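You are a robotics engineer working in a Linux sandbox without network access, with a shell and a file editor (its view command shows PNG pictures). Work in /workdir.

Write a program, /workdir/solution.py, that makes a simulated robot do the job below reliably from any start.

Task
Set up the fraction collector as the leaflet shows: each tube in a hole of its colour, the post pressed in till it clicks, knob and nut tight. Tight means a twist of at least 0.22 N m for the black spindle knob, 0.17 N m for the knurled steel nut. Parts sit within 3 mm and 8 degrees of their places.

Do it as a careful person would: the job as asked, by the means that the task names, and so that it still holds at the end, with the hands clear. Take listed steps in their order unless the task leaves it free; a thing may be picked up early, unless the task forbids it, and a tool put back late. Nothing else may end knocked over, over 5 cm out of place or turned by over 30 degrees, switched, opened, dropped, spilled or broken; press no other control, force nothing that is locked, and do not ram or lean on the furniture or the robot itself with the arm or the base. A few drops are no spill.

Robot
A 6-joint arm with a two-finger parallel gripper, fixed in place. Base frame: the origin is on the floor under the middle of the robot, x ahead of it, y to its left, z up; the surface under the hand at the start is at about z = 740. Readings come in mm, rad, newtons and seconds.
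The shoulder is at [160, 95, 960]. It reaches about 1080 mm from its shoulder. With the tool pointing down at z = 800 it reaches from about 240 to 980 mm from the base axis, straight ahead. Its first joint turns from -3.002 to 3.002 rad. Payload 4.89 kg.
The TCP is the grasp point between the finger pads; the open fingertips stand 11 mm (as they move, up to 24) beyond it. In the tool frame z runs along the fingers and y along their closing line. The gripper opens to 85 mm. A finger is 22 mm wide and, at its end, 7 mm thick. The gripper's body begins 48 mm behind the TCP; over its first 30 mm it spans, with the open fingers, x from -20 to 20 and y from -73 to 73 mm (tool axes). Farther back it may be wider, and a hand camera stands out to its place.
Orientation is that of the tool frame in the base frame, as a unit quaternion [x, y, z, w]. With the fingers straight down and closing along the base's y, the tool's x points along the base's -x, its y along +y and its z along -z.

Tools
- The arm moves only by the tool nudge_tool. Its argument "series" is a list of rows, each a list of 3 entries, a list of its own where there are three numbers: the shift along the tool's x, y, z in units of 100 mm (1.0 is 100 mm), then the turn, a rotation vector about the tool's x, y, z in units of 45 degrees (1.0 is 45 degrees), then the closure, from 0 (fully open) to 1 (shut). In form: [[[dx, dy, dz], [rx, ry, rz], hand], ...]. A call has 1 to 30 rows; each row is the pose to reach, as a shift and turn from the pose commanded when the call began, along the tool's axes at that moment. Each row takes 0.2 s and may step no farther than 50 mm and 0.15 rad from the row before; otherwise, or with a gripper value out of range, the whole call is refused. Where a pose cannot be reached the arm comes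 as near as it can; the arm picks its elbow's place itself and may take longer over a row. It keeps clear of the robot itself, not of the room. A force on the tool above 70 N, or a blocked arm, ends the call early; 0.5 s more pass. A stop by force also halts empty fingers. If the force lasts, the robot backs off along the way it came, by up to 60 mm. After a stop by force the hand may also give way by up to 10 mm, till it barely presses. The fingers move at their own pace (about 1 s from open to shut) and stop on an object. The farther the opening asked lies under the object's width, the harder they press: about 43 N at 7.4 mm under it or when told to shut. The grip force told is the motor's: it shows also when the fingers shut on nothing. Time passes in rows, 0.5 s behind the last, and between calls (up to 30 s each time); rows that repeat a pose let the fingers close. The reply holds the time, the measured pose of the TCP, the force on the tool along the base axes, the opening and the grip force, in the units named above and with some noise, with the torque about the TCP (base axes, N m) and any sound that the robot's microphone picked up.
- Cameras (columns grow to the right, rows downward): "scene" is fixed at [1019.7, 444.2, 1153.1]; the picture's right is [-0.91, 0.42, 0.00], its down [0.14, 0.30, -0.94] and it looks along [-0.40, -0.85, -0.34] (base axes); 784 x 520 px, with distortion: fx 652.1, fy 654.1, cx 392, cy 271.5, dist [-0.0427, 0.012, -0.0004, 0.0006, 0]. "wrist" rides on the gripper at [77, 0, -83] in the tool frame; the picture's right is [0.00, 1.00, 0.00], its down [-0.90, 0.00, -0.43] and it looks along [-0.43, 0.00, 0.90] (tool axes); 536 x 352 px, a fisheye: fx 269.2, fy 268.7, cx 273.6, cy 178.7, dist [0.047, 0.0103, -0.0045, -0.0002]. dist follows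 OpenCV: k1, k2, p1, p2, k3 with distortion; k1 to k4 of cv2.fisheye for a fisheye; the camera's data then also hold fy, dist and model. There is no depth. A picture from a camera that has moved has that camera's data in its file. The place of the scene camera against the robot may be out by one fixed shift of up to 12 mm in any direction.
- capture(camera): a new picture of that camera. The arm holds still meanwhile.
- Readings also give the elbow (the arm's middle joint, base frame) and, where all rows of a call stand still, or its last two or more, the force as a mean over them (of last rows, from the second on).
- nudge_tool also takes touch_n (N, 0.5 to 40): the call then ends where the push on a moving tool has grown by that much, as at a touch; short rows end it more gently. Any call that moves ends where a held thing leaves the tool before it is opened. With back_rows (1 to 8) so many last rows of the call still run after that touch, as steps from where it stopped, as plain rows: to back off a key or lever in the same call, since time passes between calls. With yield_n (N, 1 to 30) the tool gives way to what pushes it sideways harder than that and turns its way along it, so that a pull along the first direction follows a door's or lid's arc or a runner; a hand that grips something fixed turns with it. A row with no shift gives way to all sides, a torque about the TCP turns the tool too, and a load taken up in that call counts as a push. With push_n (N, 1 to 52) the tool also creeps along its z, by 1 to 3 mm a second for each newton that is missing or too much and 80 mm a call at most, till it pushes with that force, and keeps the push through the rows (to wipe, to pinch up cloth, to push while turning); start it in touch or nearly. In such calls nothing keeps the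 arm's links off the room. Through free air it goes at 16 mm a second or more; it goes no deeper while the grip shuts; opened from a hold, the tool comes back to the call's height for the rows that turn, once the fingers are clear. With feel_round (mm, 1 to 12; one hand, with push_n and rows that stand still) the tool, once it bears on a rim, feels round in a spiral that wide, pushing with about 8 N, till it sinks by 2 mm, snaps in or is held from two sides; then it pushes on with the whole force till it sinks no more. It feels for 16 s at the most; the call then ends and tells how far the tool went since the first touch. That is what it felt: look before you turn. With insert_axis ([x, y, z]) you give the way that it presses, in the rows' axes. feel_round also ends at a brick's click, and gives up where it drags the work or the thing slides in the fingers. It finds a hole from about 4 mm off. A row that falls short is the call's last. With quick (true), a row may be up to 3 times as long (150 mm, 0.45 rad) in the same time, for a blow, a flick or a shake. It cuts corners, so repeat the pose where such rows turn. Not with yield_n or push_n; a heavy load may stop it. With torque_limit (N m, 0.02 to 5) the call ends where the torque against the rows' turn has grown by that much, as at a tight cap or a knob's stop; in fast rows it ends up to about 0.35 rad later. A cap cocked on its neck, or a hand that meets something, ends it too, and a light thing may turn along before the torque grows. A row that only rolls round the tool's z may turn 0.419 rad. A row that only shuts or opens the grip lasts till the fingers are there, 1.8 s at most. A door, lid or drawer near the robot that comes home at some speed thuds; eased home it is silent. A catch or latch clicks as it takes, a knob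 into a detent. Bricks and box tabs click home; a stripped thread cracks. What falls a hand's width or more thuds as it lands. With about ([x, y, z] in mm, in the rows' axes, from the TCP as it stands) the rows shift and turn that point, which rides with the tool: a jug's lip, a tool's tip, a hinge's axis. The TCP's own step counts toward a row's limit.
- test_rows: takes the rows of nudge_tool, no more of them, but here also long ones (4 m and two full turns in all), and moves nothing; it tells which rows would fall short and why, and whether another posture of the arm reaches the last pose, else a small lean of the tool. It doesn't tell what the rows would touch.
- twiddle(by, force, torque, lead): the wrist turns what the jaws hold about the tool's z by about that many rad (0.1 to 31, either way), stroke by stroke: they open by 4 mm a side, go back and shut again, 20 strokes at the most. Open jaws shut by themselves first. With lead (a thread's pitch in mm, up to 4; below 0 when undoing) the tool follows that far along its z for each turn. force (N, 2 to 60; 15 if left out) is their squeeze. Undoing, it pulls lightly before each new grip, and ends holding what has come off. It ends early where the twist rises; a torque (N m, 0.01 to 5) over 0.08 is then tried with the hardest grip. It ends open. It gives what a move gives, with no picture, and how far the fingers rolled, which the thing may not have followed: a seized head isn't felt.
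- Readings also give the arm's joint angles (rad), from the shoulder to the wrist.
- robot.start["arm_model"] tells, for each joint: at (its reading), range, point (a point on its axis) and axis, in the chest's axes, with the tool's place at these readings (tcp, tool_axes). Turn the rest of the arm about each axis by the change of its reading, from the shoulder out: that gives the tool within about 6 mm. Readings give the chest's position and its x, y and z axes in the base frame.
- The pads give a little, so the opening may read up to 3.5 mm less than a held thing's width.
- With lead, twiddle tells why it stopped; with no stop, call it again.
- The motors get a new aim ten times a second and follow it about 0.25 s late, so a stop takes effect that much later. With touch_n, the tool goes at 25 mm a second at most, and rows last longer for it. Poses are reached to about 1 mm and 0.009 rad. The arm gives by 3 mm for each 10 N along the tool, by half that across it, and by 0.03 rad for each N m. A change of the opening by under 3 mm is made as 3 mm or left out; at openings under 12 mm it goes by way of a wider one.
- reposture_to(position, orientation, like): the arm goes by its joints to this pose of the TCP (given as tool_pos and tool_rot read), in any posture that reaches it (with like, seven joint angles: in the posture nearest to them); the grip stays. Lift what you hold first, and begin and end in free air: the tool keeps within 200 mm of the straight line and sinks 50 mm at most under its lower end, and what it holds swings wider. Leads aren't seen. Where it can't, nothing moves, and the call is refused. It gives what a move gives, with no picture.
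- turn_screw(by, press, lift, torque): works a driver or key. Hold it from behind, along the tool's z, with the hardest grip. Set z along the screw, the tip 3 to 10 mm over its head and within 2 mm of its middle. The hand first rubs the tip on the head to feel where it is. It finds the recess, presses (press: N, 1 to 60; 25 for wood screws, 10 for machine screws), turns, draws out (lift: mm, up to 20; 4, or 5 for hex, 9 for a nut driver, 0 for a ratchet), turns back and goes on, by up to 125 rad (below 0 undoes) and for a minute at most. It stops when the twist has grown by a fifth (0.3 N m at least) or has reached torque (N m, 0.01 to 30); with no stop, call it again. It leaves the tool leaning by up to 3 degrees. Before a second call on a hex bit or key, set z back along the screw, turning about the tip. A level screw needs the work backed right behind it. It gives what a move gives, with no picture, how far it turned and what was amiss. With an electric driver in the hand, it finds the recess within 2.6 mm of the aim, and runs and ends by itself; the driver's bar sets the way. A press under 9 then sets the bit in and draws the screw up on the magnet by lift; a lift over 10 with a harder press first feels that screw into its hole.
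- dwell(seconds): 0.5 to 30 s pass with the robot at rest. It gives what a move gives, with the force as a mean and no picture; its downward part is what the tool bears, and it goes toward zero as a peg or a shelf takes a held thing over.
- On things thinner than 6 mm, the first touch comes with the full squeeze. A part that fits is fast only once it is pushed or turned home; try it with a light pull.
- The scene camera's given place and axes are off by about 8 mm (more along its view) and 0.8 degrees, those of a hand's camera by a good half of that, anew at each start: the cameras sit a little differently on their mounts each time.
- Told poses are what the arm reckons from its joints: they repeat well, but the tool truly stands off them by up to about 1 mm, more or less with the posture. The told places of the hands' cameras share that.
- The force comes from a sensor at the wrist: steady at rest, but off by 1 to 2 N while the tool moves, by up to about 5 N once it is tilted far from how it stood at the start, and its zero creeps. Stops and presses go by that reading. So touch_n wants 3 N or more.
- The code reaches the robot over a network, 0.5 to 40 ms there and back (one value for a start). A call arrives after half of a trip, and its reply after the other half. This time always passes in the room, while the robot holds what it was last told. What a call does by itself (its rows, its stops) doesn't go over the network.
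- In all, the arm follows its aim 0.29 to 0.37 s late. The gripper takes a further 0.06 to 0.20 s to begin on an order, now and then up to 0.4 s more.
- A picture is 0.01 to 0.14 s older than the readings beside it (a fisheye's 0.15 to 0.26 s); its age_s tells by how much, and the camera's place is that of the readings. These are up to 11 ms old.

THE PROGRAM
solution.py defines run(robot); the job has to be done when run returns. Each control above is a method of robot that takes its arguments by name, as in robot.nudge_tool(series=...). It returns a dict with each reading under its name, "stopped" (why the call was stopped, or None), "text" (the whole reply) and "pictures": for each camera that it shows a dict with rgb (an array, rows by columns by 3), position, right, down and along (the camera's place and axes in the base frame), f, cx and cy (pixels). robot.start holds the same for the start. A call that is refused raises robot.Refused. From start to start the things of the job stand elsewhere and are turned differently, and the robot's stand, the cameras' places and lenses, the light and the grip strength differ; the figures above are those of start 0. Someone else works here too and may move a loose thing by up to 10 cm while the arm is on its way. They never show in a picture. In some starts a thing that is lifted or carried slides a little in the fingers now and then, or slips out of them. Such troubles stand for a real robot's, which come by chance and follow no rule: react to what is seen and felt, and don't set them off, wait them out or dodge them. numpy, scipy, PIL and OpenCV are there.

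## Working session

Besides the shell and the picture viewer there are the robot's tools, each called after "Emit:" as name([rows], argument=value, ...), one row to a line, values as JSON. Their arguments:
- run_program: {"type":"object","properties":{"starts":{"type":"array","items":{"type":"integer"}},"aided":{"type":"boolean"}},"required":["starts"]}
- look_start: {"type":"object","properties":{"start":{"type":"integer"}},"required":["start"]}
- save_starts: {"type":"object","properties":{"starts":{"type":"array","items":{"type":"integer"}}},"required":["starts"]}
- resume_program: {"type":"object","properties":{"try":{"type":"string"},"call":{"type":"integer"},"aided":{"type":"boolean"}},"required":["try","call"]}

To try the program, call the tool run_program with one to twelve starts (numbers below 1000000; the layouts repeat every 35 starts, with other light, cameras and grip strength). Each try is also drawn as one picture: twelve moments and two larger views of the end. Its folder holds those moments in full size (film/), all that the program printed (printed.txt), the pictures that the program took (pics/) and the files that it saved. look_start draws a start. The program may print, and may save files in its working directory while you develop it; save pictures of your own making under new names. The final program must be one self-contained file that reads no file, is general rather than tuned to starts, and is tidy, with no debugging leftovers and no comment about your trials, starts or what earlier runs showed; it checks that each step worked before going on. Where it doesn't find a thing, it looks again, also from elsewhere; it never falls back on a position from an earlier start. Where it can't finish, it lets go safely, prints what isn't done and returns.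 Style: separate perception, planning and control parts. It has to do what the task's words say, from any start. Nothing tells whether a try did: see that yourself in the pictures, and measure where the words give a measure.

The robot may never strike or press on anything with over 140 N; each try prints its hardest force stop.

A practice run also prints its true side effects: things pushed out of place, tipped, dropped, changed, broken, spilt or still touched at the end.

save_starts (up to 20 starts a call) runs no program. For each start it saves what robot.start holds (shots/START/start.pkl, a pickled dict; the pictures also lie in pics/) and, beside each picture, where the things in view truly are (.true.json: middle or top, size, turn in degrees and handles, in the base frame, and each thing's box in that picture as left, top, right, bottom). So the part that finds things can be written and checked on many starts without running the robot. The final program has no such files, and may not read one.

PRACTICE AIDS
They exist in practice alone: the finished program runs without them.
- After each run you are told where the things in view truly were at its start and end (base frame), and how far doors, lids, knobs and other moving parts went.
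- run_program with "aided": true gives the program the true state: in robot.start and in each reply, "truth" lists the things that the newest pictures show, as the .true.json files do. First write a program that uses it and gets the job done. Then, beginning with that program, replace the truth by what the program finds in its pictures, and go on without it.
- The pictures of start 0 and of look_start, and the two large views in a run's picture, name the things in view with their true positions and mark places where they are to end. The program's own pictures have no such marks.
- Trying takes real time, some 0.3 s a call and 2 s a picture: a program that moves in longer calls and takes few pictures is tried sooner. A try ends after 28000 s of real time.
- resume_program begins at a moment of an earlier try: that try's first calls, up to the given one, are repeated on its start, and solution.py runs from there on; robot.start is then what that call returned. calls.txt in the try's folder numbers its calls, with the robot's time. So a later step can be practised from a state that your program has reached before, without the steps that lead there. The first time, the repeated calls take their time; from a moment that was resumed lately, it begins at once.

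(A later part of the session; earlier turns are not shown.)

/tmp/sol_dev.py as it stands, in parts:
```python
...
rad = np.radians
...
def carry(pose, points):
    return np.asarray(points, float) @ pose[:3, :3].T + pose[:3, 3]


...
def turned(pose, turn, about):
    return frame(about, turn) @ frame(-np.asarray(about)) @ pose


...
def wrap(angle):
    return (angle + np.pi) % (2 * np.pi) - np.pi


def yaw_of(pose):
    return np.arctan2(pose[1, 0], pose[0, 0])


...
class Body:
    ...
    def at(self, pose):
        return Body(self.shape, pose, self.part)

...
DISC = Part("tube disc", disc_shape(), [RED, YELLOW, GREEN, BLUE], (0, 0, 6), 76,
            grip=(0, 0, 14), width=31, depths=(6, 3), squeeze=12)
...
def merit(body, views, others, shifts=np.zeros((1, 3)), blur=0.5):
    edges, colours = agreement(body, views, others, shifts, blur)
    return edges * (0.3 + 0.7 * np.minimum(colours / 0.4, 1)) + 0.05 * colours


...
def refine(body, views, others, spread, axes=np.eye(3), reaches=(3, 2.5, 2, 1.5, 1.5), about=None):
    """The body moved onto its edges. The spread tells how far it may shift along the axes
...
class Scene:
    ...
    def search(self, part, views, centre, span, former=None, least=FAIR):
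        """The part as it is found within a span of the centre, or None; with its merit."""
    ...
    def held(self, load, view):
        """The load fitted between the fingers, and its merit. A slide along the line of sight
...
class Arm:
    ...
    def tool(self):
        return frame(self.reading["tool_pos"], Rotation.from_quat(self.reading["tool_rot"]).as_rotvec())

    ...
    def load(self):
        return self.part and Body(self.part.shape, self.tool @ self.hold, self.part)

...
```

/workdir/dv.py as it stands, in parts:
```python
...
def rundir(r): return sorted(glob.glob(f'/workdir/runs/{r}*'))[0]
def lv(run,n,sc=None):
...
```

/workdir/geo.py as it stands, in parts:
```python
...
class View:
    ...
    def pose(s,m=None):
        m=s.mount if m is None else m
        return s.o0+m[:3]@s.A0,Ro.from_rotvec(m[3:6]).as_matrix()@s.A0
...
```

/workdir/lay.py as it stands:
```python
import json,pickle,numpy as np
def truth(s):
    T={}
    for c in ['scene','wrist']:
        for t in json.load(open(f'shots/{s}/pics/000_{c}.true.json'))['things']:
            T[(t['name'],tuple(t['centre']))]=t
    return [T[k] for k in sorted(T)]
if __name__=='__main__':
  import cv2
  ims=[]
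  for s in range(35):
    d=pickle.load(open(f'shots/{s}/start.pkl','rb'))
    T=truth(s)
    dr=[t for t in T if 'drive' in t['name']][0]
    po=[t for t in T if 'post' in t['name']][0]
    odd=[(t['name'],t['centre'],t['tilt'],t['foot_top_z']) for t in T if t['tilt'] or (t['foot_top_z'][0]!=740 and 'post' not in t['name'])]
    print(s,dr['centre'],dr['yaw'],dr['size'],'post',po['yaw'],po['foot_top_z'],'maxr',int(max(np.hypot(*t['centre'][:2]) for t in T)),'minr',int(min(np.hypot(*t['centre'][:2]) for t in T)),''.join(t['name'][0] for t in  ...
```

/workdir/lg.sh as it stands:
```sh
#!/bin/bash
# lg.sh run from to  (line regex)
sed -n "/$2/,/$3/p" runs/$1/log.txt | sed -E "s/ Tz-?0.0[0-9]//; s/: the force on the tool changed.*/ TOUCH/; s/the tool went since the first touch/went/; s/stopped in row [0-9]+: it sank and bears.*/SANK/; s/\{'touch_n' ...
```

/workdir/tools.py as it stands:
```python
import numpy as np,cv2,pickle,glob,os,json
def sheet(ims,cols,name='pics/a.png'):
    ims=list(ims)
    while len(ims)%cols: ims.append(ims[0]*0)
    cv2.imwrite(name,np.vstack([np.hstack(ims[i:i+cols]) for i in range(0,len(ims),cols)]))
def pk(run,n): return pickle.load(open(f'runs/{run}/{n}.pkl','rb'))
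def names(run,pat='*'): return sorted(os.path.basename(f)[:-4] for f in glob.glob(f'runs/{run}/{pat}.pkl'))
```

```bash
cd /workdir && cat src/2_parts.py && sed -n 1,282p src/3_vision.py
```

```text
# ======================================================================================
# The parts. A part's frame has its origin in the middle of its underside, z up.
# ======================================================================================

PLAIN, BARE, RED, ORANGE, YELLOW, GREEN, BLUE, PURPLE, SLATE, UNSEEN = range(10)

SOCKET = np.array([100.0, 41.0])
ARM_SPAN = 59.2
HOLE_CIRCLE = 58.0
HOLES = [(colour, level(rad(angle))[:2] * HOLE_CIRCLE) for colour, angle in (
    (YELLOW, -90), (BLUE, -45), (BLUE, 0), (RED, 45), (RED, 90),
    (GREEN, 135), (GREEN, 180), (GREEN, 225))]


def square(side, at=(0, 0)):
    return rectangle((-side / 2, side / 2), (-side / 2, side / 2)) + at


def add_square_bar(shape, side, z, paint=PLAIN, at=(0, 0), bevel=0.0):
    outline = square(side, at)
    shape.piece(at_height(outline, z[0]), at_height(outline, z[1]), paint)
    return shape.border(square(side - 2 * bevel, at), z[1]).uprights(square(side - bevel, at), z)


def add_spindle(shape):
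    shape.drum(17.6, (49, 56), PLAIN, walls=False).rim(17.4, 56)
    shape.drum(7.0, (56, 110.5), PLAIN, walls=False).rim(7.7, 110.5, arc=rad((-35, 215)))
    return shape.drum(4.0, (110.5, 124), PLAIN).rim(3.0, 124)


def add_socket(shape):
    add_square_bar(shape, 28, (50, 74.5), at=SOCKET, bevel=0.7)
    return shape.border(square(16.3, SOCKET), 74.5)


def drive_shape():
    """The origin is under the spindle, and the front faces -y."""
    shape = Shape().block((-84, 126), (-91.5, 84.5), (0, 48.5), PLAIN, spacing=9)
    shape.border(rectangle((-82.5, 124.5), (-90.2, 83.2)), 49)
    return add_socket(add_spindle(shape))


def turntable_shape():
    shape = Shape().drum(76, (0, 4), PLAIN, walls=False).rim(76, 3.5)
    return shape.drum(15.5, (4, 36), PLAIN).rim(15.2, 36).rim(8.6, 36)


def disc_shape():
    shape = Shape().drum(76, (0, 5), walls=False).rim(76, 4.5)
    shape.drum(15.5, (5, 20), PLAIN).rim(15.2, 20).rim(8.6, 20, arc=rad((-45, 225)))
    for colour, centre in HOLES:
        shape.rim(12.5, 5.8, centre).rim(16.5, 5.8, centre)
        shape.dab(at_height(circle(14.5, centre), 5.8), colour)
    return shape


def knob_shape():
    shape = Shape().drum(13, (0, 8), PLAIN, walls=False).rim(12.6, 0).rim(4.4, 0)
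    return shape.drum(17.5, (8, 22), PLAIN).rim(17.0, 22).rim(17.3, 8).rim(4.4, 22)


def nut_shape():
    shape = Shape().drum(7.5, (0, 8), PLAIN, walls=False).rim(7.2, 0).rim(3.5, 0)
    return shape.drum(12.3, (8, 18), PLAIN).rim(11.9, 18).rim(12.1, 8).rim(3.5, 18)


def tube_shape(colour):
    shape = Shape().drum(10.9, (0, 53)).rim(10.1, 2.2)
    shape.clear_pieces = 1
    shape.drum(11.9, (53, 71.6), colour).rim(12, 71.6).rim(8.8, 71.6).rim(11.9, 53)
    glossy_top = shape.normals[:, 2] > 0.5
    shape.paint[glossy_top] = -1
    return shape


def post_shape():
    shape = add_square_bar(Shape(), 14, (0, 94), bevel=0.4).uprights(square(13.6), (24, 92)).border(square(13), 0)
    add_square_bar(shape, 9.6, (94, 105), bevel=0.3)
    return shape.drum(3, (105, 116), PLAIN).rim(2.1, 116)


def arm_shape():
    """The origin is under the square hole, and the round hole lies toward -x."""
    far = (-ARM_SPAN, 0)
    ends = np.vstack([circle(12)[[9, 10, 11, 0, 1, 2]], circle(14, far)[3:9]])
    shape = Shape().piece(at_height(ends, 0), at_height(ends, 12), ORANGE)
    for z in (0, 12):
        shape.rim(11.4, z, arc=rad((-88, 88))).rim(13.3, z, far, arc=rad((88, 272)))
        for side in (-1, 1):
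            shape.line((0, side * 11.4, z), (-ARM_SPAN, side * 13.3, z))
        shape.border(square(10.8), z).rim(9.25, z, far)
    return shape


def counter_shape():
    shape = Shape().drum(8, (0, 11), PLAIN).rim(7.3, 0).rim(4.6, 0)
    return shape.drum(14, (11, 25), PURPLE).rim(13.5, 25).rim(13.5, 11).rim(4.6, 25)


def cup_shape():
    shape = Shape().drum(3.8, (0, 18), PLAIN).drum(7, (18, 22), PLAIN, walls=False)
    shape.drum((7, 19), (22, 40), PLAIN)
    return shape.drum(19, (40, 51), PLAIN).rim(19.1, 51).rim(17.7, 51)


def leaflet_shape():
    """The origin is at the middle of its foot, and it leans back toward +y."""
    def face(x, up):
        return np.array([x, up * np.sin(rad(30)), up * np.cos(rad(30))])

    lower = [face(-210, 0), face(210, 0), (210, 200, 0), (-210, 200, 0)]
    upper = [face(-210, 309), face(210, 309), face(210, 309) + (0, 45, 0), face(-210, 309) + (0, 45, 0)]
    shape = Shape().piece(lower, upper, PLAIN, spacing=14)
    for x, up in (((-210, 210), (7, 309)), ((113, 192), (18, 86))):
        corners = [face(*corner) for corner in rectangle(x, up)]
        for start, end in zip(corners, corners[1:] + corners[:1]):
            shape.line(start, end)
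    return shape


# A part is first sought as a patch of some colours and radius round a spot of it. It has usual
# and rare rests, each a lean in degrees and a height over the table. It looks the same again
# after a turn by its period (0: any turn). The fingers take it at the grip point, where it has
# that width, with their tips at one of the depths beyond that point, and squeeze it by so much.
Part = namedtuple("Part", "name shape colours spot patch rests rare_rests period grip width depths squeeze",
                  defaults=([(0, 0)], [], 360, None, None, None, None))
EITHER_WAY, ON_ITS_SIDE = [(0, 0), (180, 0)], [(90, 0)]

DRIVE = Part("drive", drive_shape(), [PLAIN], (21, -3.5, 49), 90)
SPINDLE = Part("spindle", add_spindle(Shape()), [PLAIN], (0, 0, 105), 8, period=0)
POST_SOCKET = Part("socket", add_socket(Shape()), [PLAIN], (*SOCKET, 74), 14)
LEAFLET = Part("leaflet", leaflet_shape(), [PLAIN], (0, 0, 0), 0)
TURNTABLE = Part("turntable", turntable_shape(), [PLAIN], (0, 0, 4), 68, period=0,
                 grip=(0, 0, 27), width=31, depths=(11, 7), squeeze=12)
DISC = Part("tube disc", disc_shape(), [RED, YELLOW, GREEN, BLUE], (0, 0, 6), 76,
            grip=(0, 0, 14), width=31, depths=(6, 3), squeeze=12)
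KNOB = Part("knob", knob_shape(), [PLAIN], (0, 0, 15), 14, EITHER_WAY, ON_ITS_SIDE, 0,
            grip=(0, 0, 15), width=35, depths=(8, 4), squeeze=8)
NUT = Part("nut", nut_shape(), [PLAIN], (0, 0, 13), 10, EITHER_WAY, ON_ITS_SIDE, 0,
           grip=(0, 0, 13), width=24.2, depths=(6, 3, 0), squeeze=8)
POST = Part("post", post_shape(), [PLAIN], (0, 0, 100), 7, [(0, 4)], ON_ITS_SIDE, 90,
            grip=(0, 0, 80), width=14, depths=(16, 8, 2, -1), squeeze=14)
ARM = Part("drip arm", arm_shape(), [ORANGE], (-30.6, 0, 8), 40,
           grip=(-1, 0, 7), width=24.5, depths=(4, 1), squeeze=8)
COUNTER = Part("drop counter", counter_shape(), [PURPLE], (0, 0, 18), 11, EITHER_WAY, ON_ITS_SIDE, 0,
               grip=(0, 0, 18), width=28, depths=(4.5, 1.5, -1), squeeze=8)
CUP = Part("drip cup", cup_shape(), [PLAIN], (0, 0, 45), 15, [(0, 0)], [(180, 0), (71, 0)], 0,
           grip=(0, 0, 45), width=38, depths=(9, 5), squeeze=7)
TUBES = {colour: Part(f"{name} tube", tube_shape(colour), [colour], (0, 0, 63), 10, [(0, 1)],
                      [(lean, 0) for lean in (90, 48, 25, 70, 110, 180)], 0,
                      grip=(0, 0, 60), width=21.8, depths=(12, 7, 3), squeeze=7)
         for colour, name in ((YELLOW, "yellow"), (BLUE, "blue"), (RED, "red"), (GREEN, "green"))}
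LOOSE_PARTS = [TURNTABLE, ARM, COUNTER, *(TUBES[colour] for colour, _ in HOLES), KNOB, CUP, NUT, POST]


# ======================================================================================
# Perception: pictures
# ======================================================================================

class Camera:
    """What is learnt about the wrist camera: how it sits on its mount, and its colour cast."""

    def __init__(self):
        self.mount = np.zeros(6)
        self.cast = np.zeros(2)


class View:
    """A picture of the wrist camera, with the hand as it stood."""

    def __init__(self, picture, tool, opening, camera):
        self.picture, self.tool, self.camera = picture, tool, camera
        self.fingers, self.load = hand_bodies(tool, opening)[0], None
        self.image = cv2.GaussianBlur(picture["rgb"].astype(np.float32), (0, 0), 0.6)
        self.size = np.array(self.image.shape[1::-1])
        self.told_eye = np.array(picture["position"], float)
        self.told_axes = Rotation.from_matrix([picture[k] for k in ("right", "down", "along")])
        self.focal = np.array([picture["f"], picture["fy"]])
        self.centre = np.array([picture["cx"], picture["cy"]])
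        self._flows, self._placed = {}, (None, None)

    @property
    def eye(self):
        return self._placement()[0]

    @property
    def axes(self):
        return self._placement()[1]

    def _placement(self):
        mount = self.camera.mount
        if self._placed[0] is not mount:
            eye = self.told_eye + mount[:3] @ self.told_axes.as_matrix()
            self._placed = mount, (eye, (Rotation.from_rotvec(mount[3:]) * self.told_axes).as_matrix())
        return self._placed[1]

    def imagined_from(self, tool, opening, load=None):
        """This view's geometry with the hand elsewhere, to tell what would be seen there."""
        move, view = tool @ inverse(self.tool), copy.copy(self)
        view.tool, view.fingers, view.load = tool, hand_bodies(tool, opening)[0], load
        view.told_eye = carry(move, self.told_eye)
        view.told_axes = self.told_axes * Rotation.from_matrix(move[:3, :3]).inv()
        view._placed = (None, None)
        return view

    def project(self, points):
        local = (points - self.eye) @ self.axes.T
        aside = np.hypot(local[..., 0], local[..., 1]) + 1e-9
        angle = np.minimum(np.arctan2(aside, local[..., 2]), 1.5)
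        bent = angle * np.polyval([*self.picture["dist"][::-1], 1], angle * angle)
        return local[..., :2] * (bent / aside)[..., None] * self.focal + self.centre

    def rays(self, pixels):
        lens = np.array([[self.focal[0], 0, self.centre[0]], [0, self.focal[1], self.centre[1]], [0, 0, 1]])
        flat = cv2.fisheye.undistortPoints(np.array(pixels, float).reshape(-1, 1, 2), lens,
                                           np.array(self.picture["dist"], float))
        return unit(np.c_[flat[:, 0], np.ones(len(flat))] @ self.axes)

    def aside(self, point, shift):
        """The part of a shift at this point that lies across the line of sight."""
        return np.linalg.norm(np.cross(shift, unit(point - self.eye)))

    def inside(self, pixels, margin=4):
        return np.all((pixels > margin) & (pixels < self.size - 1 - margin), axis=-1)

    @cached_property
    def hand_mask(self):
        columns, rows = np.meshgrid(*(np.arange(1.5, n, 4) for n in self.size))
        ends = self.eye + 400 * self.rays(np.c_[columns.ravel(), rows.ravel()])
        mask = self.fingers.hides(self.eye, ends, 0).reshape(rows.shape).astype(np.uint8)
        return cv2.resize(mask, self.size, interpolation=cv2.INTER_NEAREST) > 0

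    @property
    def chroma(self):
        logs = np.log(cv2.GaussianBlur(self.image, (0, 0), 0.6) + 4)
        return logs[..., [0, 2]] - logs[..., 1:2]

    def colour_cast(self):
        """The chroma of neutral grey, judged from the dark fingers."""
        dark = self.hand_mask & (self.image.max(2) < np.percentile(self.image.max(2)[self.hand_mask], 40))
        return np.median(self.chroma[dark], axis=0) - (0.03, -0.07)

    @cached_property
    def colours(self):
        """The colour class of each pixel."""
        red, blue = np.moveaxis(self.chroma - self.camera.cast, 2, 0)
        hue, strength = np.degrees(np.arctan2(blue, red)) % 360, np.hypot(red, blue)
        colours = np.full(hue.shape, PLAIN, np.uint8)
        for colour, middle, width, least in (
                (BARE, 215, 32, 0.06), (GREEN, 215, 25, 0.37), (SLATE, 135, 35, 0.12),
                (BLUE, 130, 25, 0.42), (PURPLE, 58, 28, 0.15), (RED, 0, 20, 0.17),
                (ORANGE, 309, 27, 0.33), (YELLOW, 269, 14, 0.3)):
            colours[(np.abs((hue - middle + 180) % 360 - 180) < width) & (strength > least)] = colour
        colours[self.hand_mask] = UNSEEN
        return colours

    def colours_at(self, points):
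        pixels = self.project(points)
        column, row = np.moveaxis(np.clip(pixels + 0.5, 0, self.size - 1).astype(int), -1, 0)
        return np.where(self.inside(pixels, 1), self.colours[row, column], UNSEEN)

    def flow(self, blur):
        """Edge directions as doubled angles, with a length of about 1 on a clear edge."""
        if blur not in self._flows:
            logs = np.log(self.image + 25)
            dx, dy = (cv2.Sobel(logs, cv2.CV_32F, *order) / 8 for order in ((1, 0), (0, 1)))
            energy = (dx * dx + dy * dy).sum(2)
            flow = np.dstack([(dx * dx - dy * dy).sum(2), 2 * (dx * dy).sum(2)])
            flow /= (cv2.GaussianBlur(energy, (0, 0), 1.2) + 0.003)[..., None]
            self._flows[blur] = cv2.GaussianBlur(flow, (0, 0), blur) * np.hypot(1, blur / 1.3) * 0.7
        return self._flows[blur]

    @cached_property
    def detail(self):
        """How dense the edges are round each pixel."""
        return cv2.GaussianBlur(np.linalg.norm(self.flow(0.5), axis=2), (0, 0), 2.0) * ~self.hand_mask

    def sample(self, field, pixels):
        return cv2.remap(field, pixels.astype(np.float32), None, cv2.INTER_LINEAR)

    def visible(self, body, points, others):
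        seen = self.inside(self.project(points))
        for other, grow in [(body, -0.6), (self.fingers, 1.0), (self.load, 1.0)] + [(other, 0.5) for other in others]:
            if other and seen.any():
                seen[seen] = ~other.hides(self.eye, points[seen], grow)
        return seen

    def outline(self, body, others):
        """The body's edge points that can be seen, with their normals in the picture."""
        edges = body.shape.edges
        points, tangents = carry(body.pose, edges[:, :3]), edges[:, 3:6] @ body.pose[:3, :3].T
        sideways = np.cross(tangents, unit(self.eye - points))
        points = points + edges[:, 6:] * unit(sideways)
        seen = self.visible(body, points, others) & (np.linalg.norm(sideways, axis=1) > 0.2)
        points, tangents = points[seen], tangents[seen]
        along = unit(self.project(points + 0.1 * tangents) - self.project(points))
        return points, along[:, ::-1] * (1, -1)

    def share_shown(self, body, others):
        """The share of the body's edges on the camera's side that are in the picture and not hidden."""
        points = carry(body.pose, body.shape.edges[:, :3])
        points = points[~body.hides(self.eye, points)]
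        return self.visible(body, points, others).mean()

    def nearest_edges(self, pixels, normals, reach):
        """How far along its normal each point lies from an edge, and how clear that edge is."""
        steps = np.arange(-reach - 1, reach + 1.01, 0.25)
        line = pixels[:, None] + steps[None, :, None] * normals[:, None]
        profile = np.log(self.sample(self.image, line) + 25)
        slope, steps = np.linalg.norm(profile[:, 4:] - profile[:, :-4], axis=2), steps[3:-3]
        before, middle, after = slope[:, :-2], slope[:, 1:-1], slope[:, 2:]
        merit = middle * ((middle >= before) & (middle > after)) * np.exp(-0.5 * (steps / reach) ** 2)
        best = np.arange(len(pixels)), merit.argmax(1)
        bend = np.minimum(before[best] - 2 * middle[best] + after[best], -1e-6)
        offsets = steps[best[1]] + np.clip(0.125 * (before[best] - after[best]) / bend, -0.25, 0.25)
        return offsets, np.clip((merit[best] - 0.04) / 0.12, 0, 1)


# ======================================================================================
# Perception: fitting a body to pictures
# ======================================================================================

def nearby(body, bodies, span=330):
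    return [other for other in bodies if other is not body
            and np.linalg.norm(other.middle - body.middle) < span + other.radius]


def showing(body, views, others):
    """The views that show the body, nearest first."""
    shown = [view for view in views if len(view.outline(body, others)[0]) > 0.12 * len(body.shape.edges)]
    return sorted(shown, key=lambda view: np.linalg.norm(view.eye - body.middle))


def best_of(candidates):
    return max(candidates, key=lambda item: item[0], default=(0.0, None))


def agreement(body, views, others, shifts=np.zeros((1, 3)), blur=0.5):
    """How well edges and colours agree with the body at each shift, about 1 at best."""
    edge_sum, colour_sum, edge_count, colour_count = 0, 0, 0, 0
    shape = body.shape
    facing_up = shape.normals @ body.pose[2, :3] > 0.45
    painted = np.flatnonzero((shape.paint > PLAIN) | (shape.paint == PLAIN) & facing_up)
    painted = painted[::len(painted) // 100 + 1]
    skin = carry(body.pose, shape.skin[painted])
    for view in views:
        points, normals = view.outline(body, others)
        if len(points) < 5:
            continue
        weight = 1 / np.linalg.norm(view.eye - body.middle) ** 2 * 300 ** 2
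        flow = view.sample(view.flow(blur), view.project(points + shifts[:, None]))
        doubled = np.c_[normals[:, 0] ** 2 - normals[:, 1] ** 2, 2 * normals[:, 0] * normals[:, 1]]
        edge_sum += weight * np.minimum((flow * doubled).sum(2), 1).sum(1)
        edge_count += weight * len(points)
        seen = view.visible(body, skin, others)
        found, paint = view.colours_at(skin[seen] + shifts[:, None]), shape.paint[painted][seen]
        right, dull = (found == paint).sum(1), ((found == SLATE) & (paint == BLUE)).sum(1)
        colour_sum += weight * (right + np.minimum(dull, 2 * right))
        colour_count += weight * seen.sum()
    edges = edge_sum / (edge_count + 0.05 * len(shape.edges)) + np.zeros(len(shifts))
    return edges, colour_sum / (colour_count + 1e-6) + np.zeros(len(shifts))


def merit(body, views, others, shifts=np.zeros((1, 3)), blur=0.5):
    edges, colours = agreement(body, views, others, shifts, blur)
    return edges * (0.3 + 0.7 * np.minimum(colours / 0.4, 1)) + 0.05 * colours


def scan(body, poses, views, others, span, step, axes=np.eye(3)[:2]):
    """The poses, each at its best shift along two axes, best first."""
    ticks = np.arange(-round(span / step), round(span / step) + 1) * step
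    shifts = np.stack(np.meshgrid(ticks, ticks), -1).reshape(-1, 2) @ axes
    distance = min(np.linalg.norm(view.eye - body.middle) for view in views)
    blur = 1.0 if step * 270 / distance < 2.6 else 2.0
    found = []
    for pose in poses:
        merits = merit(body.at(pose), views, others, shifts, blur)
        found.append((merits.max(), shifted(pose, shifts[merits.argmax()])))
    return [pose for _, pose in sorted(found, key=lambda item: -item[0])]


def edge_equations(body, view, others, reach):
    """For each edge point: its place, its pixel error, that error's gradient, and a weight."""
    points, normals = view.outline(body, others)
    if len(points) == 0:
        return points, np.zeros(0), points, np.zeros(0)
    pixels = view.project(points)
    errors, weights = view.nearest_edges(pixels, normals, reach)
    moved = view.project(points[:, None] + 0.1 * np.eye(3)) - pixels[:, None]
    return points, errors, (moved * normals[:, None]).sum(2) / 0.1, weights


def robust_solve(matrix, errors, weights, prior, spread, reach):
    """Least squares that discounts outliers, for a step with the given prior and spread."""
    scale = max(0.3, reach / 4)
    step = np.zeros(matrix.shape[1])
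    for round_ in range(6):
        soft = scale * (3 if round_ < 2 else 1)
        share = weights / (1 + ((errors - matrix @ step) / soft) ** 2)
        normal = (matrix.T * share) @ matrix + np.diag(1 / spread ** 2)
        step = np.linalg.solve(normal, (matrix.T * share) @ errors + prior / spread ** 2)
    return step


def refine(body, views, others, spread, axes=np.eye(3), reaches=(3, 2.5, 2, 1.5, 1.5), about=None):
    """The body moved onto its edges. The spread tells how far it may shift along the axes
    and turn about them."""
    total = np.zeros(6)
    about = body.middle if about is None else about
    for reach in reaches:
        rows = [edge_equations(body, view, others, reach) for view in views]
        points, errors, slopes, weights = (np.concatenate(column) for column in zip(*rows))
        matrix = np.c_[slopes @ axes, np.cross(points - about, slopes) @ axes]
        step = robust_solve(matrix, errors, weights, -total, np.array(spread, float), reach)
        total += step
        body = body.at(shifted(turned(body.pose, axes @ step[3:], about), axes @ step[:3]))
        about = about + axes @ step[:3]
    return body


def calibrate(camera, body, height, views, others, reaches):
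    """Fits the camera's mount together with the place of a level body that lies at about
    this height. Returns the body."""
    spread = np.array([50, 50, 0.5, 0.5, 8, 8, 8, 0.012, 0.012, 0.012])
    for reach in reaches:
        rows = []
        for view in views:
            points, errors, slopes, weights = edge_equations(body, view, others, reach)
            rows.append((np.c_[slopes, np.cross(points - body.origin, slopes)[:, 2], -slopes @ view.axes.T,
                               np.cross(points - view.eye, slopes) @ view.axes.T], errors, weights))
        prior = np.r_[0, 0, height - body.origin[2], 0, -camera.mount]
        step = robust_solve(*(np.concatenate(column) for column in zip(*rows)), prior, spread, reach)
        body = body.at(shifted(turned(body.pose, step[3] * UP, body.origin), step[:3]))
        camera.mount = camera.mount + step[4:]
    return body
```

```bash
cd /workdir && for r in runs/019_* runs/020_*; do python - "$r" <<'EOF'
import sys,re
t=open(sys.argv[1]+'/log.txt').read();out=[]
m=re.search(r'survey .*drive\([^)]* y([-\d.]+)',t)
if m:
    y0=float(m[1])
    for s in t.split('== STEP')[2:]:
        ys=[float(x) for x in re.findall(r'confirm .* tube disc\([-\d.]+,[-\d.]+,9\d\.\d y([-\d.]+)',s)]
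        ya=[float(x) for x in re.findall(r'confirm .* drip arm\([-\d.]+,[-\d.]+,14\d\.\d y([-\d.]+)',s)]
        if ys: out.append('%.1f'%((ys[-1]-y0+180)%360-180))
        if ya: out.append('A%.1f'%((ya[-1]-y0+180)%360-180))
    print(sys.argv[1][5:],' '.join(out))
EOF
done; ls runs/020_start50; ./lg.sh 020_start50 "STEP tube disc" "STEP knob" | grep -v "^ \.[0-9]* n" | cut -c1-170 | tail -22
```

```text
019_start10 0.0 0.1 0.2 0.2 0.3 0.2 0.2 0.1 0.1 0.1 A0.1 A-0.5
019_start11 0.2 0.2 0.1 0.2 0.2 0.2 0.2 0.2 0.1 0.2 A-0.3 A-1.1
019_start12 0.1 0.1 0.1 0.1 0.1 0.0 0.1 0.1 -0.1 0.0 A1.2 A1.1
019_start13 -0.4 -0.4 -0.3 -0.3 -0.3 -0.4 -0.3 -0.4 -0.4 -0.3 A0.0 A0.2
019_start14 0.4 0.3 0.3 0.2 0.3 0.2 0.3 0.3 0.3 0.3 A-0.4 A-0.3
019_start16 -0.2 -0.1 -0.3 -0.2 -0.2 -0.3 -0.3 -0.3 -0.3 -0.3 A0.3 A0.3
019_start31 -0.2 -0.2 -0.4 -0.3 -0.4 -0.4 -0.3 -0.3 -0.3 -0.4 A0.1 A0.1
019_start5 0.3 0.2 0.3 0.3 0.3 0.2 0.2 0.3 0.2 0.2 A-0.3 A-0.5
019_start6 -0.1 -0.1 -0.2 -0.1 -0.2 -0.2 -0.3 -0.2 -0.3 -0.3
019_start8 -3.7 -4.0 -2.0 -4.1 -1.8
020_start41 -0.1 -0.2 -0.2 -0.2 -0.1 -0.2 -0.3 -0.2 -0.2 -0.2 A-0.3 A-0.3
020_start43 -3.9 -3.9 -4.0 -4.0 -4.0 -4.0 -4.0 -4.0 -4.0 -4.0 A0.1 A-0.6
020_start50 -4.6 -4.5 -4.6 -4.6 -4.6 -4.6 -4.7 -4.6 -4.7 -4.7 A0.6 A-0.3
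020_start52 -0.1 -0.1 0.0 0.0 -0.1 0.0 0.0 -0.1 0.0 0.0 A-0.7 A0.1
020_start54 0.2 0.2 0.2 0.2 0.2 0.2 0.2 0.2 0.2 0.1 A1.7 A1.4
020_start55 0.3 0.3 0.2 0.2 0.3 0.2 0.3 0.3 0.2 0.2 A-0.7 A-0.4
020_start56 0.0 -0.1 -0.1 -0.2 -0.1 -0.2 -0.1 -0.1 -0.2 -0.2 A-0.2 A-0.4
020_start57 0.3 0.3 0.2 0.2 0.2 0.2 0.3 0.2 0.2 0.2 A-0.9 A-0.5
020_start58 0.0 0.0 -0.1 0.0 -0.1 0.0 0.0 -0.1 -0.1 -0.1 A1.3 A1.1
calls.txt
film
film.png
log.txt
pics
printed.txt
solution.py
v001.pkl
v002.pkl
v003.pkl
v004.pkl
v005.pkl
v006.pkl
v007.pkl
v008.pkl
v009.pkl
v010.pkl
v011.pkl
v012.pkl
v013.pkl
v014.pkl
v015.pkl
v016.pkl
v017.pkl
v018.pkl
v019.pkl
v020.pkl
v021.pkl
v022.pkl
v023.pkl
v024.pkl
v025.pkl
v026.pkl
v027.pkl
v028.pkl
v029.pkl
v030.pkl
v031.pkl
v032.pkl
v033.pkl
v034.pkl
v035.pkl
v036.pkl
v037.pkl
v038.pkl
v039.pkl
v040.pkl
v041.pkl
v042.pkl
v043.pkl
v044.pkl
v045.pkl
v046.pkl
v047.pkl
v048.pkl
v049.pkl
v050.pkl
v051.pkl
v052.pkl
v053.pkl
v054.pkl
v055.pkl
v056.pkl
v057.pkl
v058.pkl
v059.pkl
v060.pkl
v061.pkl
v062.pkl
v063.pkl
v064.pkl
v065.pkl
v066.pkl
v067.pkl
v068.pkl
v069.pkl
v070.pkl
v071.pkl
v072.pkl
v073.pkl
v074.pkl
v075.pkl
v076.pkl
v077.pkl
v078.pkl
v079.pkl
v080.pkl
v081.pkl
v082.pkl
v083.pkl
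v084.pkl
v085.pkl
v086.pkl
v087.pkl
v088.pkl
v089.pkl
v090.pkl
v091.pkl
v092.pkl
v093.pkl
v094.pkl
v095.pkl
v096.pkl
v097.pkl
v098.pkl
v099.pkl
v100.pkl
v101.pkl
v102.pkl
v103.pkl
v104.pkl
v105.pkl
v106.pkl
v107.pkl
v108.pkl
v109.pkl
v110.pkl
v111.pkl
v112.pkl
v113.pkl
v114.pkl
v115.pkl
v116.pkl
v117.pkl
v118.pkl
 view 26 757.1,174.9,61.7 h14 t-0.0
 confirm [25, 26] 0.12 tube disc(756.8,173.0,0.1 y-4.6) d [ 0.2 -2.1 0.3]
 search tube disc tube disc(757.6,173.6,-1.0 y-61.6) 0.44 2s
 confirm [26] 0.87 tube disc(756.8,173.3,0.1 y-65.9) d [-0.9 -0.3 1.1]
 grasp tube disc(757.6,173.6,-1.0 y-61.6) 757.6,173.6,30.6 h14 t0.0 o44 None slack 10.8 0.2s
 .66 T5 n10 758.0,173.7,30.5 h14 t-0.0 F[0.2 0.1 0.5] w44.3/0
 .68 T14 n6 757.6,173.4,80.3 h14 t0.1 F[ 0.3 0.1 -1. ] w31.7/40
 held 0.38 d [ 0.1 -1.2 -0.1] a0.1
 view 27 635.9,544.9,160.7 h15 t-0.0
 held 0.35 d [ 0.2 -0.6 -0.1] a0.2
 view 28 766.2,320.2,141.0 h35 t-15.9
 held 0.36 d [ 0.2 -0.7 -0. ] a0.3
 view 29 616.0,389.3,167.8 h30 t-0.0
 confirm [27, 28] 0.64 turntable(615.8,388.6,55.8 y-45.2) d [-0.5 1. 0. ]
 insert seat 615.7,389.5,123.2 h30 t0.1
 .76 T5 n18 616.5,389.2,122.5 h30 t0.1 F[0.6 0.1 0.9] w31.7/40 stopped in row 16 TOUCH
 held 0.35 d [ 0.2 -0.5 -0. ] a0.1
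 view 30 616.5,389.3,122.5 h30 t0.1
 inserted True err [ 0.7 0. -0.7] aside 0.4
 view 31 616.3,389.3,152.7 h30 t-0.0
 confirm [31] 0.79 tube disc(616.1,387.6,92.0 y-49.8) d [ 0.4 -1. 0.3]
== STEP knob call 81
```

```bash
cd /workdir && ./lg.sh 020_start43 "STEP tube disc" "STEP knob" | cut -c1-170 | tail -32; grep "^survey" runs/020_start43/log.txt | grep -o "drive([^)]*)\|tube disc([^)]*)"; python -c "
from lay import truth
t=truth(8);print(t if not isinstance(t,dict) else {k:v for k,v in t.items() if 'disc' in k or 'drive' in k})" | cut -c1-600
```

```text
 view 23 137.6,-717.6,63.7 h-74 t0.0
 .56 n14 235.2,-627.7,59.9 h-74 t-0.2 F[ 0.1 -0.4 0. ] w44.6/0
 view 24 235.2,-627.7,59.9 h-74 t-0.2
 confirm [23, 24] 0.81 tube disc(235.1,-626.8,-0.9 y-57.6) d [0.2 0.2 0.3]
 grasp tube disc(235.1,-626.8,-0.9 y-57.6) 235.1,-626.8,30.7 h-74 t0.0 o44 None slack 10.8 0.2s
 .58 n3 235.1,-626.7,60.9 h-74 t-0.2 F[ 0.1 -0.1 0.2] w44.6/0
 .59 T5 n10 235.2,-626.4,30.3 h-74 t-0.2 F[-0.1 0.1 0.2] w44.6/0
 .60 n3 235.2,-626.4,30.4 h-75 t-0.0 F[0.1 0.2 0.6] w32.0/40
 .61 T14 n6 235.0,-626.7,80.7 h-75 t-0.2 F[ 0.1 0.4 -1.5] w32.0/40
 .62 n18 385.8,-458.9,131.2 h-149 t-15.7 F[-0.1 0.1 -1.4] w31.7/39
 held 0.41 d [ 0.6 -0.3 0. ] a0.3
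 view 25 385.8,-458.9,131.2 h-149 t-15.7
 .64 n15 550.8,-389.3,152.4 h151 t-0.4 F[ 0.3 -0.3 -1.1] w31.7/39
 held 0.42 d [-0.6 -0.6 0. ] a0.3
 view 26 550.8,-389.3,152.4 h151 t-0.4
 .66 n13 531.7,-543.3,167.1 h-153 t0.1 F[ 0.2 -0.2 -1.1] w31.7/40
 held 0.41 d [ 0.1 -0.8 0. ] a0.2
 view 27 531.7,-543.3,167.1 h-153 t0.1
 confirm [25, 26] 0.63 turntable(531.0,-543.8,55.0 y-135.1) d [-0.2 -0.4 0.2]
 insert seat 531.7,-544.3,122.1 h-152 t-0.0
 .68 n3 531.2,-544.4,159.5 h-152 t-0.2 F[ 0.2 0.2 -0.9] w31.7/40
 .69 T5 n18 531.2,-544.0,140.4 h-152 t-0.2 F[0.4 1.1 0. ] w31.7/40 stopped in row 9 TOUCH
 .70 FEEL n5 531.5,-544.0,123.3 h-152 t-0.4 F[-0.1 1.8 4.4] w31.7/40 went: [0.0, 0.2, -17.1] SANK
 .71 n3 531.5,-544.0,123.3 h-152 t-0.4 F[0.3 0.4 0.4] w31.7/40
 held 0.40 d [ 0.3 -0.8 0. ] a0.2
 view 28 531.5,-544.0,123.3 h-152 t-0.4
 inserted True err [0.1 0.5 1.2] aside 0.6
 .73 n3 531.5,-544.0,123.3 h-152 t-0.4 F[0.2 0.2 0.3] w38.2/0
 .74 n4 531.7,-544.0,153.1 h-152 t-0.4 F[-0.1 0.1 -0.1] w38.2/0
 view 29 531.7,-544.0,153.1 h-152 t-0.4
 confirm [29] 0.88 tube disc(530.7,-543.2,90.9 y-139.0) d [-0.4 0.6 0.1]
== STEP knob call 75
tube disc(235.0,-627.0,-1.2 y-57.7)
drive(531.4,-543.3,-1.2 y-135.1)
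[{'name': 'black spindle knob', 'centre': [411.0, -404.0, 751.0], 'size': [36.0, 36.0, 22.0], 'yaw': 86.0, 'tilt': 0, 'foot_top_z': [740.0, 762.0], 'box': [293, 192, 316, 216]}, {'name': 'black tube disc', 'centre': [234.0, -628.0, 750.0], 'size': [152.0, 152.0, 20.0], 'yaw': -58.0, 'tilt': 0, 'foot_top_z': [740.0, 760.0], 'box': [108, 40, 208, 147]}, {'name': 'blue collection tube', 'centre': [479.0, -723.0, 779.0], 'size': [22.0, 22.0, 70.0], 'yaw': -135.0, 'tilt': 0, 'foot_top_z': [744.0, 814.0], 'box': [110, 229, 137, 261]}, {'name': 'blue collection tube', 'centre': [882.0, -337.0, 775.0]
```

```bash
cd /workdir && export OMP_NUM_THREADS=1 && cat > t22.py <<'EOF'
from dv import *
for r in sorted(glob.glob('runs/019_*')+glob.glob('runs/020_*')):
    r=r[5:];out=[]
    for n in range(15,40):
        try: d=pickle.load(open(f'{rundir(r)}/v{n:03d}.pkl','rb'))
        except: break
        if d['part']=='tube disc':
            v,sc=lv(r,n);load=v.held.at(v.tool@d['hold0']);ax=v.tool[:3,:3];grip=carry(load.pose,DISC.grip)
            res=[]
            for roll in (0,-4,4,-8,8):
                b=load.at(turned(load.pose,rad(roll)*load.pose[:3,2],grip))
                f=refine(b,[v],[],(1.5,1.5,0.15,0.002,0.003,0.03),ax,(4,3,2,1.5,1.5),grip)
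                res.append((merit(f,[v],[])[0],np.degrees(wrap(yaw_of(f.pose)-yaw_of(load.pose)))))
            m,a=max(res);out.append('%.2f/%.1f->%.2f/%.1f'%(*res[0],m,a))
    print(r,' '.join(out[:4]))
EOF
python t22.py
```

```text
019_start10 0.84/0.1->0.84/0.1 0.86/0.2->0.86/0.2 0.84/0.2->0.84/0.2 0.82/0.2->0.82/0.2
019_start11 0.88/-0.1->0.88/-0.1 0.86/-0.0->0.86/-0.0 0.77/0.0->0.77/0.0 0.78/0.0->0.78/0.0
019_start12 0.81/-0.2->0.81/-0.2 0.75/-0.0->0.75/-0.0 0.76/0.0->0.76/0.0 0.73/0.0->0.73/0.0
019_start13 0.84/0.1->0.84/0.1 0.85/-0.0->0.85/-0.0 0.83/-0.0->0.83/-0.0 0.84/-0.8->0.84/-0.8
019_start14 0.91/-0.1->0.91/-0.1 0.90/0.0->0.90/0.0 0.88/-0.0->0.88/-0.0 0.87/0.1->0.87/0.1
019_start16 0.80/0.1->0.80/0.1 0.81/0.1->0.81/0.1 0.81/0.1->0.81/0.1 0.76/0.1->0.76/0.1
019_start31 0.80/-0.3->0.80/-0.3 0.81/-0.2->0.81/-0.2 0.80/-0.2->0.80/-0.2 0.77/-0.4->0.77/-0.4
019_start5 0.78/-0.0->0.78/-0.0 0.87/0.1->0.87/0.1 0.78/0.1->0.78/0.1 0.75/0.3->0.75/0.3
019_start6 0.75/-0.0->0.75/-0.0 0.72/-0.0->0.72/-0.0 0.73/0.0->0.73/0.0 0.73/-0.1->0.73/-0.1
019_start8 0.41/-0.2->0.87/-4.5 0.43/0.0->0.88/-4.7 0.43/-0.2->0.86/-4.5 0.42/-0.0->0.86/-4.5
020_start41 0.89/0.0->0.89/0.0 0.37/0.2->0.37/0.2 0.36/-0.0->0.36/-0.0 0.36/-0.0->0.36/-0.0
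020_start43 0.41/-0.3->0.88/-4.8 0.42/-0.2->0.88/-4.6 0.41/-0.2->0.88/-4.6 0.40/-0.2->0.86/-4.6
020_start50 0.38/-0.1->0.76/-4.4 0.35/0.2->0.75/-4.3 0.36/0.3->0.74/-4.4 0.35/0.1->0.71/-4.5
020_start52 0.91/-0.2->0.91/-0.2 0.84/-0.2->0.84/-0.2 0.88/-0.3->0.88/-0.3 0.86/-0.2->0.86/-0.2
020_start54 0.87/0.1->0.87/0.1 0.87/0.1->0.87/0.1 0.83/0.0->0.83/0.0 0.82/0.3->0.82/0.3
020_start55 0.88/0.1->0.88/0.1 0.85/-0.0->0.85/-0.0 0.82/0.1->0.82/0.1 0.82/0.4->0.82/0.4
020_start56 0.86/-0.1->0.86/-0.1 0.87/-0.1->0.87/-0.1 0.88/0.0->0.88/0.0 0.83/0.6->0.83/0.6
020_start57 0.81/0.1->0.81/0.1 0.85/-0.0->0.85/-0.0 0.80/-0.1->0.80/-0.1 0.82/-0.0->0.82/-0.0
020_start58 0.88/-0.1->0.88/-0.1 0.87/-0.1->0.87/-0.1 0.87/-0.2->0.87/-0.2 0.86/-0.1->0.86/-0.1
020_start61 
```

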